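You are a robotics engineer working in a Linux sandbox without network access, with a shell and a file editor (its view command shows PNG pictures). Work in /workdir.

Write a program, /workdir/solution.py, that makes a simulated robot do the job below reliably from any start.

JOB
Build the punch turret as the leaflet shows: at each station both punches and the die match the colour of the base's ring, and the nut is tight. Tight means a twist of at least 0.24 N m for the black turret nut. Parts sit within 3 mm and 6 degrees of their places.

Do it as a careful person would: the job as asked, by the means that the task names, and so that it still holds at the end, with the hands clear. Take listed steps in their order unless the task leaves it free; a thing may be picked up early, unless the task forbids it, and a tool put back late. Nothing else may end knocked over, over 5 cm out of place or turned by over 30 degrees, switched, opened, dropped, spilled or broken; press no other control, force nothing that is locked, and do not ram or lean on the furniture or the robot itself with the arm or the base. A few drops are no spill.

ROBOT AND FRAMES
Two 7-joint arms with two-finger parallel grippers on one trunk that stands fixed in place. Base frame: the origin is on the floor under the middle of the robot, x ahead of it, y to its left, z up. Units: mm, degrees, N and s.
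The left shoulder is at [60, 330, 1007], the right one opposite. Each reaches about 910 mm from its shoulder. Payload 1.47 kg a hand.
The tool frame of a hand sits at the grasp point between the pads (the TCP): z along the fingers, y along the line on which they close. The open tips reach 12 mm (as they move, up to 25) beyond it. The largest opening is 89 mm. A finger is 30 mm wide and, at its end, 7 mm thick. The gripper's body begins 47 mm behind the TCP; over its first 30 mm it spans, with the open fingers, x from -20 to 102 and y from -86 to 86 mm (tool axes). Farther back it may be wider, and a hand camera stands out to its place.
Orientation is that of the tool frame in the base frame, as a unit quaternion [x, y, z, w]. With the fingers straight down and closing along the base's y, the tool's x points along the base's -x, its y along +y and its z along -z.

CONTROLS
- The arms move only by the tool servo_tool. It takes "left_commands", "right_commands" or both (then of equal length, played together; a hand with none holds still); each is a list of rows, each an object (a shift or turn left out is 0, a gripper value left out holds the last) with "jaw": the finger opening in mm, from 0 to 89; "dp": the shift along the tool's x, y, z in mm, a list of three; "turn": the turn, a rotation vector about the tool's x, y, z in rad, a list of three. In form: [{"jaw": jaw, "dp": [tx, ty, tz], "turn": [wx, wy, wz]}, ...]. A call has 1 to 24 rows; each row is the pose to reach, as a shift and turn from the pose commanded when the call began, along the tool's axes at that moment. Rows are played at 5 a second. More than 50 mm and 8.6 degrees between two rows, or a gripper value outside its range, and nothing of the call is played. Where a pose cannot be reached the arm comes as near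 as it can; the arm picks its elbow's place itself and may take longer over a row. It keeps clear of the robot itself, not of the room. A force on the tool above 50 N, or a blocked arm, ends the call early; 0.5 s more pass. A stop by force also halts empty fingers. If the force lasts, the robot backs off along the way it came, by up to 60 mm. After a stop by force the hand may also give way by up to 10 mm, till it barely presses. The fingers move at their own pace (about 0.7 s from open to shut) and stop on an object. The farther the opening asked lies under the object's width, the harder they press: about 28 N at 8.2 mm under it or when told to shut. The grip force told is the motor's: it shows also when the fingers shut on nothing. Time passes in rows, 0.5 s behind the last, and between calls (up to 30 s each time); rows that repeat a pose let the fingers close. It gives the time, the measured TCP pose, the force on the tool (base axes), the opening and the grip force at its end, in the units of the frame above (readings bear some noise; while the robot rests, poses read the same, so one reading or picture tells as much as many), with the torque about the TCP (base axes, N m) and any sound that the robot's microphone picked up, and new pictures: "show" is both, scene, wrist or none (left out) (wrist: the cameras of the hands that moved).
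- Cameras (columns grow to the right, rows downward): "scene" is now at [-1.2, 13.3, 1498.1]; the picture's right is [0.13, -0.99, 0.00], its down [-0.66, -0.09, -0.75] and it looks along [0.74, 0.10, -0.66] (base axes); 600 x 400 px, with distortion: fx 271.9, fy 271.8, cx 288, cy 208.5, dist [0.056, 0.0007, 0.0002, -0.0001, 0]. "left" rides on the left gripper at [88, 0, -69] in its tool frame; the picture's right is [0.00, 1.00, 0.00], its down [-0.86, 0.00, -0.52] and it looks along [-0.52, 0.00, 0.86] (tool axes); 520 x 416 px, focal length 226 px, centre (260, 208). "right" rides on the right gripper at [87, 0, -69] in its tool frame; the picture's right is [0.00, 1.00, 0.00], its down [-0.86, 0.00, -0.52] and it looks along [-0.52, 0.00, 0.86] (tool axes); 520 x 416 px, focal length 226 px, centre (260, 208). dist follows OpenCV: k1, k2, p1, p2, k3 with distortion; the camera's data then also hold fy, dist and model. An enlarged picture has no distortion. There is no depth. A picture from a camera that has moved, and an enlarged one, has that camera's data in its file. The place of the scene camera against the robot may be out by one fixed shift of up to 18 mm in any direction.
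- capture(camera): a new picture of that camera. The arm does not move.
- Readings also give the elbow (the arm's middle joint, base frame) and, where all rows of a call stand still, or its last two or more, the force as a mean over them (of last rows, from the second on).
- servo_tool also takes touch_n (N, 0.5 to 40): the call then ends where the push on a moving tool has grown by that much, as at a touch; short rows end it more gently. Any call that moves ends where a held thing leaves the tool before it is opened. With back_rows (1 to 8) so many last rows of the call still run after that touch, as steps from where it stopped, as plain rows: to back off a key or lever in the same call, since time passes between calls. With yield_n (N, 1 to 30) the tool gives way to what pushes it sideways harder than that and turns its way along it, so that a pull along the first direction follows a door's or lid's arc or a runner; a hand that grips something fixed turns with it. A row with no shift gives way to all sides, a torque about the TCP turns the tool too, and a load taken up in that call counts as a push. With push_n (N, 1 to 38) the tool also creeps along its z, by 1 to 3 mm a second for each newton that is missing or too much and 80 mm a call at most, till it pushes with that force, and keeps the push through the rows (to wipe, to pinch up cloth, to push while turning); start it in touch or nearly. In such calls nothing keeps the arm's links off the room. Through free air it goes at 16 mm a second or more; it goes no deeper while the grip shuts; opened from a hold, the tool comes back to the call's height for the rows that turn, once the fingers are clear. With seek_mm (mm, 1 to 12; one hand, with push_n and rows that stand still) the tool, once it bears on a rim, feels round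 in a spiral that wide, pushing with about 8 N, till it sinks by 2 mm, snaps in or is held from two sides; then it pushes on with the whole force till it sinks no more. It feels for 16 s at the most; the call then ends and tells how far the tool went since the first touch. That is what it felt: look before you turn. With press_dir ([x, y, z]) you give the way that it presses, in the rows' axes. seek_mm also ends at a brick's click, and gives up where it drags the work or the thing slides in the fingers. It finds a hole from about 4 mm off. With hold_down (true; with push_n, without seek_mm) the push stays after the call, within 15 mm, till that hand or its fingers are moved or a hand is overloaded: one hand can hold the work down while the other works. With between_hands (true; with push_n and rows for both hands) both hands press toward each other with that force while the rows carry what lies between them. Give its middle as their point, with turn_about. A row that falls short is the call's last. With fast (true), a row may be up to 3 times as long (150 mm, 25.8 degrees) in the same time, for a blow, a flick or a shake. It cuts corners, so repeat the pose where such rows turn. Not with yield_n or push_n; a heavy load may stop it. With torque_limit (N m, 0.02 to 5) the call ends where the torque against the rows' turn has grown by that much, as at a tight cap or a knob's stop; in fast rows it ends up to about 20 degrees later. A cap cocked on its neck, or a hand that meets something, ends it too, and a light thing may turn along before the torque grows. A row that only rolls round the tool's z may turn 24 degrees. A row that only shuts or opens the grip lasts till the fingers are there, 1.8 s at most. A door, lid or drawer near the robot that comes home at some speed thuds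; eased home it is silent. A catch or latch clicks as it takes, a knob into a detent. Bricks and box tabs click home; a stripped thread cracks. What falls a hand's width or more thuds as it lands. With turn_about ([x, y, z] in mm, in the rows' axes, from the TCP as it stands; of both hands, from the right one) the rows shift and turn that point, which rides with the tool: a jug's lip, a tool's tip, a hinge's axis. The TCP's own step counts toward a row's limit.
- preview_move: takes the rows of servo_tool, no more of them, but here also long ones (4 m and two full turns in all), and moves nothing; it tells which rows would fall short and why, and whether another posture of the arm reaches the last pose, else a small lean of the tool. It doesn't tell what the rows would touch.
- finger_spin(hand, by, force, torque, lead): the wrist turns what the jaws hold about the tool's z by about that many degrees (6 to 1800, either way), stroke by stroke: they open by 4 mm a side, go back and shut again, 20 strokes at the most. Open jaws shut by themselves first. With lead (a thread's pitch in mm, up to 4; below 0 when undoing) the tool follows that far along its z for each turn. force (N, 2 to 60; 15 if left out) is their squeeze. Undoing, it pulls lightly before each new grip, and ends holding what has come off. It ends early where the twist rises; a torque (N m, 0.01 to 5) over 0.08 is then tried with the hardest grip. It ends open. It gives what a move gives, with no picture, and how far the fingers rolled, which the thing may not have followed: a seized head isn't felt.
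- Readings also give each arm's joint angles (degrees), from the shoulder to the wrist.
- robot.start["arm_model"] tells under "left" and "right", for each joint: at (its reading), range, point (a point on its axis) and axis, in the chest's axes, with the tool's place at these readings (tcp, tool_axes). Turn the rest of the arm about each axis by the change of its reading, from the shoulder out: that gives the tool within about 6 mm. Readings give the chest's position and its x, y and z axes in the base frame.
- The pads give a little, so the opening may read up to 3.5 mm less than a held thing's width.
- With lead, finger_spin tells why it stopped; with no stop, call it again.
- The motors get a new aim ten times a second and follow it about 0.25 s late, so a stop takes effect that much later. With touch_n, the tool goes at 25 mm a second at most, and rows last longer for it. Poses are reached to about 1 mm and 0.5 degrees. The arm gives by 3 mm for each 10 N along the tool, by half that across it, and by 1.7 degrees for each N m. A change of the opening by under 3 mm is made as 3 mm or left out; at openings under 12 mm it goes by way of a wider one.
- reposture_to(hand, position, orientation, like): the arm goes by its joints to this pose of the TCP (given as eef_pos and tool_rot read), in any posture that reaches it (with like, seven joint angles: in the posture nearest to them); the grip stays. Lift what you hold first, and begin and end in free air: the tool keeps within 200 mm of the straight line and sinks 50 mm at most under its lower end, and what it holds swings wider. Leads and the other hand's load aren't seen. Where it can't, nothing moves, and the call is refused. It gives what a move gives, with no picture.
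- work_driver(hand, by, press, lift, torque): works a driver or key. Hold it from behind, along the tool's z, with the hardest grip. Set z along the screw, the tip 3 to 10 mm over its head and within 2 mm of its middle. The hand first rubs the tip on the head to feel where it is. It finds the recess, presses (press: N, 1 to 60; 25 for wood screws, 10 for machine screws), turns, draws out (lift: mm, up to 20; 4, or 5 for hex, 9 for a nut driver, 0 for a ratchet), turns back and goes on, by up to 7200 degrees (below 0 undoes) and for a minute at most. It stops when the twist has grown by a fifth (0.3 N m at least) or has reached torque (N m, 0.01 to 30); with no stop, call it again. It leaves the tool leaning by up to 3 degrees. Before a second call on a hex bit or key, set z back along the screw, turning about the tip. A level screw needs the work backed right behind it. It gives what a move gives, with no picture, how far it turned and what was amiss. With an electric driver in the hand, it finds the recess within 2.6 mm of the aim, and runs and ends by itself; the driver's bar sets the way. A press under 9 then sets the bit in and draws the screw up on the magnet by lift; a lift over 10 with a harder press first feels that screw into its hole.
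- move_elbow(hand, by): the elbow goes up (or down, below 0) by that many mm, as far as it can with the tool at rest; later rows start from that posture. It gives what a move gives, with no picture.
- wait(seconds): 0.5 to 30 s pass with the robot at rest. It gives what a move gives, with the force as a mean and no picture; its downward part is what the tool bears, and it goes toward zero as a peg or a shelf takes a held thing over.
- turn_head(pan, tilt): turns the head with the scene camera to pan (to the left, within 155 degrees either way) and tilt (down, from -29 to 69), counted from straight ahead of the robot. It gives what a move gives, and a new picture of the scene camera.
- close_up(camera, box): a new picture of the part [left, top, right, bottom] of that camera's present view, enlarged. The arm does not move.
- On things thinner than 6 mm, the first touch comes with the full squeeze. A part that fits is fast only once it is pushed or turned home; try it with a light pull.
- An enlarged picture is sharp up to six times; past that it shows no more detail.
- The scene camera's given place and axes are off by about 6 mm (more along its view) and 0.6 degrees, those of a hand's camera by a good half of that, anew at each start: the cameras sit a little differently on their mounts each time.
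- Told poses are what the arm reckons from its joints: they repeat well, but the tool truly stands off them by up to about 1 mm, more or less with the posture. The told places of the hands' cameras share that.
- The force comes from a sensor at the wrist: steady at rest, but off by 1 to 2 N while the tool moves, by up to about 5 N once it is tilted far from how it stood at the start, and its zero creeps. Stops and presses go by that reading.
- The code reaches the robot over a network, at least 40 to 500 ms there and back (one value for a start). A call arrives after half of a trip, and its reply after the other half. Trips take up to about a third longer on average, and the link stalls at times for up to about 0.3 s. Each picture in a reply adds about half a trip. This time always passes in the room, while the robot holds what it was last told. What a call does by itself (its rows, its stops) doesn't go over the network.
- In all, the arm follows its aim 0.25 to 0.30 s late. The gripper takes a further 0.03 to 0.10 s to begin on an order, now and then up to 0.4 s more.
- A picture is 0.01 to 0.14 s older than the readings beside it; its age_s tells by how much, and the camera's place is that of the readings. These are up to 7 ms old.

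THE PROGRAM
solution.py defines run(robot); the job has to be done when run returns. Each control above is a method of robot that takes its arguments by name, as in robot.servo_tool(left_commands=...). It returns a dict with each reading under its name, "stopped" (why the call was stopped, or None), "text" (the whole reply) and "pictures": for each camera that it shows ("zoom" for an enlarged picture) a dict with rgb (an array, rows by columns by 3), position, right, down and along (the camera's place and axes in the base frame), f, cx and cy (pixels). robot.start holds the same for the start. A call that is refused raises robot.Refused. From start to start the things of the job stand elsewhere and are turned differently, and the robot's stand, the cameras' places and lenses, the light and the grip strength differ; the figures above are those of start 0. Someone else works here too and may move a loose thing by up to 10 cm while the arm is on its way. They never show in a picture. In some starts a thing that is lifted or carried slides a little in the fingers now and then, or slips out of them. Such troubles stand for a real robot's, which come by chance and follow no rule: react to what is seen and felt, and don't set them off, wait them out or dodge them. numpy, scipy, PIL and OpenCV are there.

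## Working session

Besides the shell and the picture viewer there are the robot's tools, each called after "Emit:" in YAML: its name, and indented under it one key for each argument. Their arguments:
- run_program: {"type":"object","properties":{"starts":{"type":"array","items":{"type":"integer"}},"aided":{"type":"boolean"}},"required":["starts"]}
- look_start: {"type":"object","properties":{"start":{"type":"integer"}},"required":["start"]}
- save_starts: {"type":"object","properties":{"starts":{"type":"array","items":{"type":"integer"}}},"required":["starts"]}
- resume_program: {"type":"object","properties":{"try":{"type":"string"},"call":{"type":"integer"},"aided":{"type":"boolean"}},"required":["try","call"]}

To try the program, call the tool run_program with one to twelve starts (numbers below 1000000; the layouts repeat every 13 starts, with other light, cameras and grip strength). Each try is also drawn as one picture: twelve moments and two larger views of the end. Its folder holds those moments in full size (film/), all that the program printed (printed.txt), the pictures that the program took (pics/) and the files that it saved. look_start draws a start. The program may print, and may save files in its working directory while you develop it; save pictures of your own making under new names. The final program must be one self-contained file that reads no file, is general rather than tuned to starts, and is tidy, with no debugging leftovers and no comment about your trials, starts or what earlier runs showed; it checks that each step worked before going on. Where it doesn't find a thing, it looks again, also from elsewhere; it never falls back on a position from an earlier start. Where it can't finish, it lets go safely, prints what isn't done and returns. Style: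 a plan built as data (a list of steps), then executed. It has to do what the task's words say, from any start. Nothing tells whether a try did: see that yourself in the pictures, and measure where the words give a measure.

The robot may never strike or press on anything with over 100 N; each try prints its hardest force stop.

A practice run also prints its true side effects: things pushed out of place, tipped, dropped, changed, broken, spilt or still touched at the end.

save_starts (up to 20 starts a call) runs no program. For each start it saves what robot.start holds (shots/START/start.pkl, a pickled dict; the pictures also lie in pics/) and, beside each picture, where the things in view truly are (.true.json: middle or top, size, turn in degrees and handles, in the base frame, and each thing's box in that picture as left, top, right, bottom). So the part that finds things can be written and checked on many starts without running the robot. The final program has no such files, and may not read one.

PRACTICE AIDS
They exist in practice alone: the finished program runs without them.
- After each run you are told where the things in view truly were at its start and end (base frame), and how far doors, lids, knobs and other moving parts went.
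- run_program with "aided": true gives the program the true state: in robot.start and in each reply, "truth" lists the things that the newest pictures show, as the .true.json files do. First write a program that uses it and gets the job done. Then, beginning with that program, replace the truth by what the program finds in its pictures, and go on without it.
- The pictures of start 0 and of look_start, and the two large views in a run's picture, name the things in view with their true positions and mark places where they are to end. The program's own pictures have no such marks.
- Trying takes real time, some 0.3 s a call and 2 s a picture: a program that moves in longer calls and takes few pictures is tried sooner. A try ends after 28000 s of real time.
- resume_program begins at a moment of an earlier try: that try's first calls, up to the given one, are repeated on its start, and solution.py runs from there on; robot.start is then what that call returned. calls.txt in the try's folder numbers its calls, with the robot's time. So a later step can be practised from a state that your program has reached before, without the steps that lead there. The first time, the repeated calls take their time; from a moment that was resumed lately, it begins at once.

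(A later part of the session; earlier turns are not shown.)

```bash
cd /workdir; cut -c1-210 runs/027_start4/log.txt | sed -n '7p;14,140p'
```

```text
  [5] #32 base 1.00/815  d [-0.8  5.4 -7.4] lean0.3 yaw17.6 err[ 1.6  4.7 -7.4] tilt0 dyaw-0.4
  [10] #49 base 1.00/920  d [ 0.9 -1.4  5. ] lean0.2 yaw17.6 err[ 1.8 -1.3  5. ] tilt0 dyaw-0.4
  mount [1.4 3.5 4.8] [ 0.12 -0.01 -0.06] err[-0.7 -0.1  0. ] tilt0 dyaw-0.4
== 2 find the parts #49 t68 real85
  [11] #53 base 1.00/908  d [ 2.7 -5.5 14.7] lean0.6 yaw17.8 err[ 0.9 -5.7 14.7] tilt0 dyaw-0.2
  fixtures [('board', [683.0, 321.0], -7.8), ('rack plate', [571.0, -174.0], -0.5), ('leaflet', [882.0, -19.0], -1.3)]
== 3 bring the base within reach #57 t70 real108
  [12] #62 base 0.99/450  d [ 0.5 -1.  -0.5] lean0.1 yaw17.7 err[-0.3 -1.3 -0.5] tilt0 dyaw-0.3
  [13] #65 base 0.91/218  d [ 0.4 -0.  -0.2] lean0.3 yaw17.7 err[-0.4 -1.4 -0.8] tilt0 dyaw-0.3
  grip right w20.0 h18 c4.0 [ 76  24 -46 105 -90   4 112]
  [14] #78 base 0.98/478  d [ 0.7 -0.9 -0.3] lean0.0 yaw-3.5 err[-0.5 -0.6 -0.3] tilt0 dyaw0.5
== 4 read the colours of the rings #78 t100 real142
  [15] #82 base 1.00/840  d [-0.1  0.1  0.2] lean0.0 yaw-3.5 err[-0.5 -0.6 -0.1] tilt0 dyaw-0.5
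== 5 fit the lower punch at the far right #82 t107 real151
  [16] #86 green lower punch 0.82/103  d [ 0.8 -1.   3.5] lean0.3  err[-0.7 -0.5  3.4] tilt0
  [17] #89 green lower punch 0.90/175  d [ 0.1  0.1 -1.7] lean0.1  err[-0.6 -0.5  1.8] tilt0
  grip right w18.8 h80 c16.2 [  3   7   9 111  27  56 -82]
  [18] #93 green lower punch 0.93/157  d [-0.   0.1 -0.4] lean0.2  err[-0.1 -0.9  1.6] tilt0
  [19] #97 green lower punch 0.90/151  d [-0.3 -0.1 -1.2] lean0.5  err[-0.6 -0.6 -0.2] tilt0
  [20] #97 base 0.99/790  d [-0.1 -0.3 -0. ] lean0.1 yaw-3.5 err[-0.6 -1.  -0.1] tilt0 dyaw-0.5
  [21] #100 green lower punch 0.85/130  d [-0.1 -0.1  0.2] lean0.2  err[-0.5 -0.7  0.7] tilt0
  [22] #100 base 1.00/678  d [-0.3 -0.1  0.1] lean0.1 yaw-3.5 err[-0.9 -1.1  0. ] tilt0 dyaw-0.5
  [23] #105 green lower punch 0.98/135  d [ 0.4 -0.3  1.2] lean0.4  err[-0.3 -0.7  1.5] tilt0
  seated True over 1.5 drop 0.0 h66
  [24] #110 base 1.00/780  d [ 0.2 -0.  -0.1] lean0.1 yaw-3.5 err[-0.7 -1.1 -0.1] tilt0 dyaw-0.5
  [25] #110 green lower punch 0.98/42  d [ 0.  -0.5  3.7] lean0.4  err[-0.5 -1.4  3.6] tilt0
SETBACK #110 t138 the green lower punch does not sit right
  [26] #116 base 1.00/865  d [0.2 0.2 0.1] lean0.1 yaw-3.5 err[-0.6 -0.9  0. ] tilt0 dyaw-0.5
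  [27] #116 green lower punch 0.85/142  d [-1.1  0.6  3.4] lean0.7  err[-1.5 -1.5  7. ] tilt0
  [28] #119 green lower punch 0.87/149  d [ 0.8 -1.2 -2.7] lean0.5  err[-0.6 -2.6  4.4] tilt0
  [29] #122 green lower punch 0.91/150  d [ 0.1  1.  -1.7] lean0.6  err[-0.4 -1.7  2.7] tilt0
  grip right w18.8 h87 c23.8 [   7   27   16   99   70   51 -112]
  [30] #128 green lower punch 0.87/90  d [-0.1 -0.2 -0.4] lean0.4  err[-0.1 -1.5  1.9] tilt0
  [31] #132 green lower punch 0.80/76  d [ 0.7 -0.   0.9] lean0.2  err[-0.6 -1.8  2.7] tilt1
  [32] #132 base 0.99/690  d [ 0.3  0.1 -0.4] lean0.1 yaw-3.5 err[-0.3 -0.8 -0.4] tilt0 dyaw-0.5
  [33] #135 green lower punch 0.88/96  d [-0.2 -0.4 -0.7] lean0.3  err[-1.2 -2.1  2.3] tilt1
  [34] #135 base 0.99/410  d [-0.  -0.1  0. ] lean0.1 yaw-3.5 err[-0.4 -0.9 -0.3] tilt0 dyaw-0.5
   #141 servo_tool [604.5  41.2 968.3] F [0.7, 0.2, 0.2] w 18.8 stopped in row 6 (right hand): the force on the tool changed by as muc 
   #142 servo_tool [604.4  41.1 968.2] F [1.1, 0.9, 0.3] w 18.8 stopped in row 2 (right hand): the force on the tool changed by as muc 
  [35] #144 green lower punch 0.76/51  d [0.  0.2 1.2] lean0.7  err[-1.1 -1.3  3.6] tilt0
  seated True over 4.0 drop 0.0 h56
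  [36] #149 base 0.99/682  d [-0.3 -0.  -0.1] lean0.1 yaw-3.5 err[-0.6 -0.9 -0.4] tilt0 dyaw-0.5
  [37] #149 green lower punch 0.83/134  d [-0.7 -0.9  2.8] lean0.3  err[-1.8 -1.8  2.4] tilt0
== 6 fit the lower punch at the near left #149 t178 real268
  [38] #155 green lower punch 0.86/159  d [0.  1.2 1.4] lean0.1  err[-0.8  1.4  1.3] tilt0
  [39] #158 green lower punch 0.74/100  d [ 0.4 -0.4 -0.9] lean0.2  err[-0.4  1.   0.4] tilt0
  grip left w18.8 h-40 c2.6 [ 39  19  -3 129  -7 -28   5]
  [40] #163 green lower punch 0.83/96 alt4(vs71)  d [  6.3  -5.  -13.4] lean9.1  err[ -0.4   0.4 -14. ] tilt0
  [41] #166 green lower punch 0.83/94 alt1(vs21)  d [  0.6  -2.1 -10.5] lean9.5  err[  1.1  -1.2 -23.8] tilt0
  [42] #169 green lower punch 0.80/84  d [-0.2 -0.6  0.7] lean9.7  err[  1.4  -1.1 -23.1] tilt0
  [43] #176 green lower punch 0.80/87  d [ 0.3  0.2 -0.9] lean0.3  err[ -1.5   2.6 -24.7] tilt10
  [44] #176 base 0.91/658  d [-0.   1.4  0.2] lean0.0 yaw-3.5 err[-0.6  0.5 -0.2] tilt0 dyaw-0.5
  [45] #179 green lower punch 0.59/29 alt8(vs3) NO d [-4.9  6.1 -8.3] lean6.8  err[ -2.7   3.4 -32.9] tilt10
  [46] #179 base 0.91/458  d [-0.2  0.1  0.1] lean0.0 yaw-3.6 err[-0.8  0.7 -0.1] tilt0 dyaw-0.6
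SETBACK #186 t222 the green lower punch cannot be made out in the hand
  [47] hunt #193 green lower punch [(0.68, 96, [493, 53, 898], 89), (0.6, 46, [489, 56, 907], 112)] [([493, 54, 901], 93), ([614, 54, 949], 0)]
  [48] hunt #196 green lower punch [(0.76, 137, [492, 54, 901], 92), (0.75, 133, [492, 54, 901], 92)] [([493, 54, 901], 93), ([614, 54, 949], 0)]
  [49] hunt #199 green lower punch [(0.82, 161, [493, 53, 899], 91), (0.62, 57, [491, 54, 899], 87)] [([493, 54, 901], 93), ([614, 54, 949], 0)]
  confirm True [493.  54. 901.] lean92 dir-40 err[-0.5  0.1  0.2] tilt93
  relay 2 (array([415.,  30., 902.]), array([1., 0., 0.]))
  [50] #205 green lower punch 0.84/150  d [ 0.5  0.2 -0.6] lean92.8  err[ 0.1  0.4 -1.1] tilt93
  [51] #208 green lower punch 0.91/139  d [-0.1  0.5  0.5] lean92.9  err[ 0.   0.9 -0.7] tilt93
  [52] #211 green lower punch 0.93/36  d [ 0.2 -0.1 -0.2] lean92.8  err[-0.1  0.5 -0.7] tilt93
  grip left w18.8 h-30 c27.3 [ 19  -6  20 153  25 -11 148]
  [53] #216 green lower punch 0.93/37  d [-0.1 -0.  -0.6] lean93.1  err[-1.   0.7 -0.8] tilt93
  [54] #219 green lower punch 0.68/25 alt3(vs8)  d [ 0.3 -0.   0.5] lean93.3  err[-0.4  0.3 -0.5] tilt93
   refused reposture_to it found no way there; nothing moved [ 14. -24.  22. 151.  23.   9. 152.] [ 48. -12.  -4. 143. -71.  30. -75.]
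  [55] hunt #231 green lower punch [(0.37, -23, [555, 28, 1025], 63), (0.32, -26, [588, 60, 1025], 65)] [([461, 31, 901], 93), ([614, 54, 949], 0)]
  [56] hunt #243 green lower punch [(0.75, 126, [460, 31, 901], 92), (0.83, 42, [938, -176, 1084], 88)] [([461, 31, 901], 93), ([614, 54, 949], 0)]
  [57] hunt #246 green lower punch [(0.8, 155, [461, 31, 899], 93), (0.75, 129, [461, 31, 899], 90)] [([461, 31, 901], 93), ([614, 54, 949], 0)]
  [58] hunt #249 green lower punch [(0.82, 170, [460, 31, 901], 94), (0.81, 164, [460, 31, 900], 94)] [([461, 31, 901], 93), ([614, 54, 949], 0)]
  confirm True [460.  31. 901.] lean93 dir-0 err[-0.8  0.1  0.1] tilt93
  [59] #253 green lower punch 0.81/163  d [ 1.3  0.1 -0.6] lean92.1  err[0.6 0.2 0.5] tilt93
  [60] #256 green lower punch 0.87/189  d [ 0.3 -0.1 -0.1] lean92.3  err[0.9 0.2 0.3] tilt93
  [61] #260 green lower punch 0.76/132  d [-0.5  0.4 -0.1] lean92.6  err[ 0.4  0.8 -0. ] tilt93
  grip left w18.8 h154 c11.3 [36 29 -1 83  4 90 35]
  [62] #264 green lower punch 0.85/102 alt7(vs-82)  d [  1.7   3.9 -18.9] lean74.3  err[0.5 0.9 0. ] tilt74
  [63] #267 green lower punch 0.89/104  d [ 0.9 -0.2 -0.1] lean73.9  err[1.2 0.8 0.9] tilt74
   OFF #272 left dt0.9 way6 off15 [ 18. -21.  -0. 164. -16. -16.  12.] -> [ 24. -26.  -2. 163.  -2. -10.  -0.] got [ 21. -26.  -4. 163. -17. -10.  12.] at [ 477.  156. 1010.] None | 
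  [64] #274 green lower punch 0.73/66 alt6(vs-68)  d [ 7.9 -3.7  1.2] lean9.2  err[-0.8  0.4  1.4] tilt9
  [65] #274 base 1.00/805  d [ 0.  -0.4 -0. ] lean0.0 yaw-3.6 err[-0.7  0.3 -0.1] tilt0 dyaw-0.6
  [66] #277 green lower punch 0.75/74  d [ 0.1 -0.   0.3] lean0.3  err[-1.1  0.3  2.3] tilt0
  [67] #277 base 1.00/605  d [0.1 0.2 0.3] lean0.0 yaw-3.6 err[-0.6  0.5  0.1] tilt0 dyaw-0.6
   #283 servo_tool [529.4 133.5 971.3] F [0.0, 0.0, 0.6] w 18.8 stopped in row 6 (left hand): the force on the tool changed by as much 
  [68] #286 green lower punch 0.88/98  d [-0.4 -0.9  0.7] lean1.2  err[-0.4  0.9  2.7] tilt0
  seated True over 2.6 drop 0.0 h-24
  [69] #291 base 0.99/778  d [-0.2 -0.1 -0. ] lean0.1 yaw-3.6 err[-0.9  0.5  0.1] tilt0 dyaw-0.6
  [70] #291 green lower punch 0.88/149  d [-1.4  1.1  3.1] lean0.4  err[-1.9  1.4  3.2] tilt0
SETBACK #291 t370 the green lower punch does not sit right
  [71] #297 base 0.99/802  d [ 0.1 -0.3 -0.1] lean0.1 yaw-3.6 err[-0.8  0.2  0. ] tilt0 dyaw-0.6
  [72] #297 green lower punch 0.94/183  d [-0.  -0.2  4.5] lean0.6  err[-2.2  1.2  7.7] tilt0
  [73] #300 green lower punch 0.91/158  d [-0.   0.5 -3.4] lean0.5  err[-2.2  1.6  4.3] tilt0
  [74] #303 green lower punch 0.93/158  d [ 0.6 -0.1 -2. ] lean0.1  err[-1.4  1.4  2.3] tilt0
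  grip left w18.8 h-23 c4.4 [ 15  -1   7 155  -2 -35   1]
  [75] #308 green lower punch 0.82/79  d [-0.3  0.   0.1] lean0.2  err[-1.5  1.3  1.9] tilt0
  [76] #312 green lower punch 0.86/106 alt1(vs69)  d [  7.4  -6.8 -22.9] lean9.5  err[  0.7  -0.6 -21.2] tilt0
  [77] #312 base 0.88/558  d [0.2 0.2 0.1] lean0.1 yaw-3.6 err[-0.6  0.4  0.1] tilt0 dyaw-0.6
  [78] #315 green lower punch 0.80/90 alt3(vs16)  d [ -0.3   0.2 -10.5] lean0.1  err[ -2.    1.2 -31.8] tilt10
  [79] #315 base 0.86/410  d [-0.2 -0.1  0. ] lean0.1 yaw-3.6 err[-0.9  0.3  0.2] tilt0 dyaw-0.6
  [80] #323 green lower punch 0.80/77  d [0.4 0.5 0.9] lean0.3  err[ -1.7   1.9 -30.9] tilt10
  seated True over -3.0 drop 0.0 h-44
  [81] #328 base 0.86/538  d [-0.2 -0.1  0.1] lean0.1 yaw-3.6 err[-1.   0.3  0.2] tilt0 dyaw-0.6
  [82] #328 green lower punch 0.42/-32 NO d [15.  -1.3  2.7] lean0.5  err[-5.   0.8  2.9] tilt29
SETBACK #328 t408 the green lower punch does not sit right
  [83] hunt #337 green lower punch [(0.0, 0, [417, 297, 912], 115), (0.0, 0, [422, 278, 912], 115)] [([570, 123, 949], 29), ([614, 54, 949], 0)]
  [84] hunt #349 green lower punch [(0.81, 40, [938, -176, 1084], 88), (0.81, 40, [936, -176, 1084], 88)] [([570, 123, 949], 29), ([614, 54, 949], 0)]
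  [85] hunt #352 green lower punch [(0.58, 13, [922, -206, 1080], 29), (0.61, 11, [915, -171, 1086], 150)] [([570, 123, 949], 29), ([614, 54, 949], 0)]
  confirm False
  [86] hunt #355 green lower punch [(0.56, 23, [929, -117, 1120], 30), (0.62, 21, [935, -109, 1121], 32)] [([570, 123, 949], 29), ([614, 54, 949], 0)]
  confirm False
  [87] hunt #358 green lower punch [(0.73, 30, [956, -100, 1087], 148), (0.67, 23, [958, -119, 1084], 149)] [([570, 123, 949], 29), ([614, 54, 949], 0)]
  confirm False
  [88] hunt #362 green lower punch [(0.4, 14, [600, 27, 1007], 93), (0.25, -49, [588, 103, 1017], 125)] [([570, 123, 949], 29), ([614, 54, 949], 0)]
  [89] hunt #366 green lower punch [(0.7, 24, [618, 123, 953], 0), (0.0, 0, [501, 178, 935], 0)] [([570, 123, 949], 29), ([614, 54, 949], 0)]
  [90] hunt #370 green lower punch [(0.42, -35, [610, 126, 959], 1), (0.38, -45, [610, 123, 959], 152)] [([570, 123, 949], 29), ([614, 54, 949], 0)]
  [91] hunt #373 green lower punch [(0.69, 61, [605, 139, 956], 30), (0.66, 53, [609, 139, 952], 30)] [([570, 123, 949], 29), ([614, 54, 949], 0)]
  [92] hunt #376 green lower punch [(0.88, 164, [568, 124, 952], 28), (0.87, 162, [568, 124, 952], 28)] [([570, 123, 949], 29), ([614, 54, 949], 0)]
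  confirm True [569. 123. 948.] lean30 dir-4 err[-0.6 -0.1 -0.9] tilt29
  [93] #381 green lower punch 0.83/141  d [1.4 1.5 3.1] lean29.0  err[0.4 1.6 2.5] tilt29
  [94] #384 green lower punch 0.55/20 NO d [-0.2 -3.2 -0.7] lean28.5  err[ 0.8 -0.   2. ] tilt28
SETBACK #384 t508 the green lower punch is not where it was
  [95] hunt #391 green lower punch [(0.6, 37, [565, 122, 952], 0), (0.53, 13, [566, 122, 964], 1)] [([569, 121, 949], 28), ([614, 54, 949], 0)]
  [96] hunt #394 green lower punch [(0.93, 200, [568, 121, 953], 28), (0.9, 195, [568, 121, 955], 28)] [([569, 121, 949], 28), ([614, 54, 949], 0)]
  [97] hunt #397 green lower punch [(0.91, 190, [568, 122, 951], 29), (0.85, 167, [568, 123, 952], 28)] [([569, 121, 949], 28), ([614, 54, 949], 0)]
  confirm True [569. 121. 949.] lean29 dir-11 err[-0.4  0.1 -0.1] tilt28
  [98] #401 green lower punch 0.84/151  d [1.9 0.8 2.4] lean28.3  err[1.  1.3 2.6] tilt28
  [99] #404 green lower punch 0.70/85  d [-0.2 -0.3 -1.3] lean28.6  err[0.5 1.1 1.3] tilt28
  grip left w18.8 h-103 c8.1 [  1  22   0 100  53  80 -89]
```

```bash
cd /workdir; ls; ls src dev runs; wc -l src/*.py; cat dev/mk.sh
```

```text
__pycache__
dev
pics
runs
shots
solution.py
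src
start0
dev:
_r.py
a.png
aided_job.py
b.png
ba.py
c.png
data.py
e1.py
e2.py
e3.py
e4.py
ed.py
f1.py
f2.py
grid.py
ik.py
ims.py
kin.py
lay.py
lf.py
lib0.py
lib1.py
lib2.py
m0.png
m1.png
m1.py
m2.py
m3.py
mc.py
meas.py
mk.sh
mont.py
mounts.pkl
o0
o1
o1.txt
o2.txt
off.py
plan0.py
plan1.py
plan2.py
plan3.py
res.py
s1.py
s2.py
s3.py
s4.py
showlog.py
sim.py
spy.py
src_v1
survey.py
t1.py
t2.py
t3.py
t_ik.py
v1.py
vis.py
x1.py

runs:
002_start0
003_start0
004_start0
005_start0
006_start0
007_start0
008_start0
009_start0
010_start0
011_start0
012_start0
013_start0
014_start0
015_start0
016_start0
016_start1
016_start2
016_start3
017_start0
017_start1
017_start2
017_start3
018_start5
018_start6
018_start7
019_start1
020_start1
021_start1
022_start1
023_start1
024_start1
025_start1
026_start0
026_start2
027_start3
027_start4

src:
00_head.py
10_parts.py
20_kin.py
25_shape.py
27_view.py
30_arm.py
40_bench.py
50_eyes.py
60_plan.py
70_job.py
90_run.py
   92 src/00_head.py
  222 src/10_parts.py
   67 src/20_kin.py
   84 src/25_shape.py
  184 src/27_view.py
  222 src/30_arm.py
  157 src/40_bench.py
  211 src/50_eyes.py
  154 src/60_plan.py
  337 src/70_job.py
   53 src/90_run.py
 1783 total
python3 - "$@" <<'P'
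import glob,sys
open('solution.py','w').write('\n\n'.join(open(f).read() for f in sorted(glob.glob('src/*.py'))+sys.argv[1:]))
P
```

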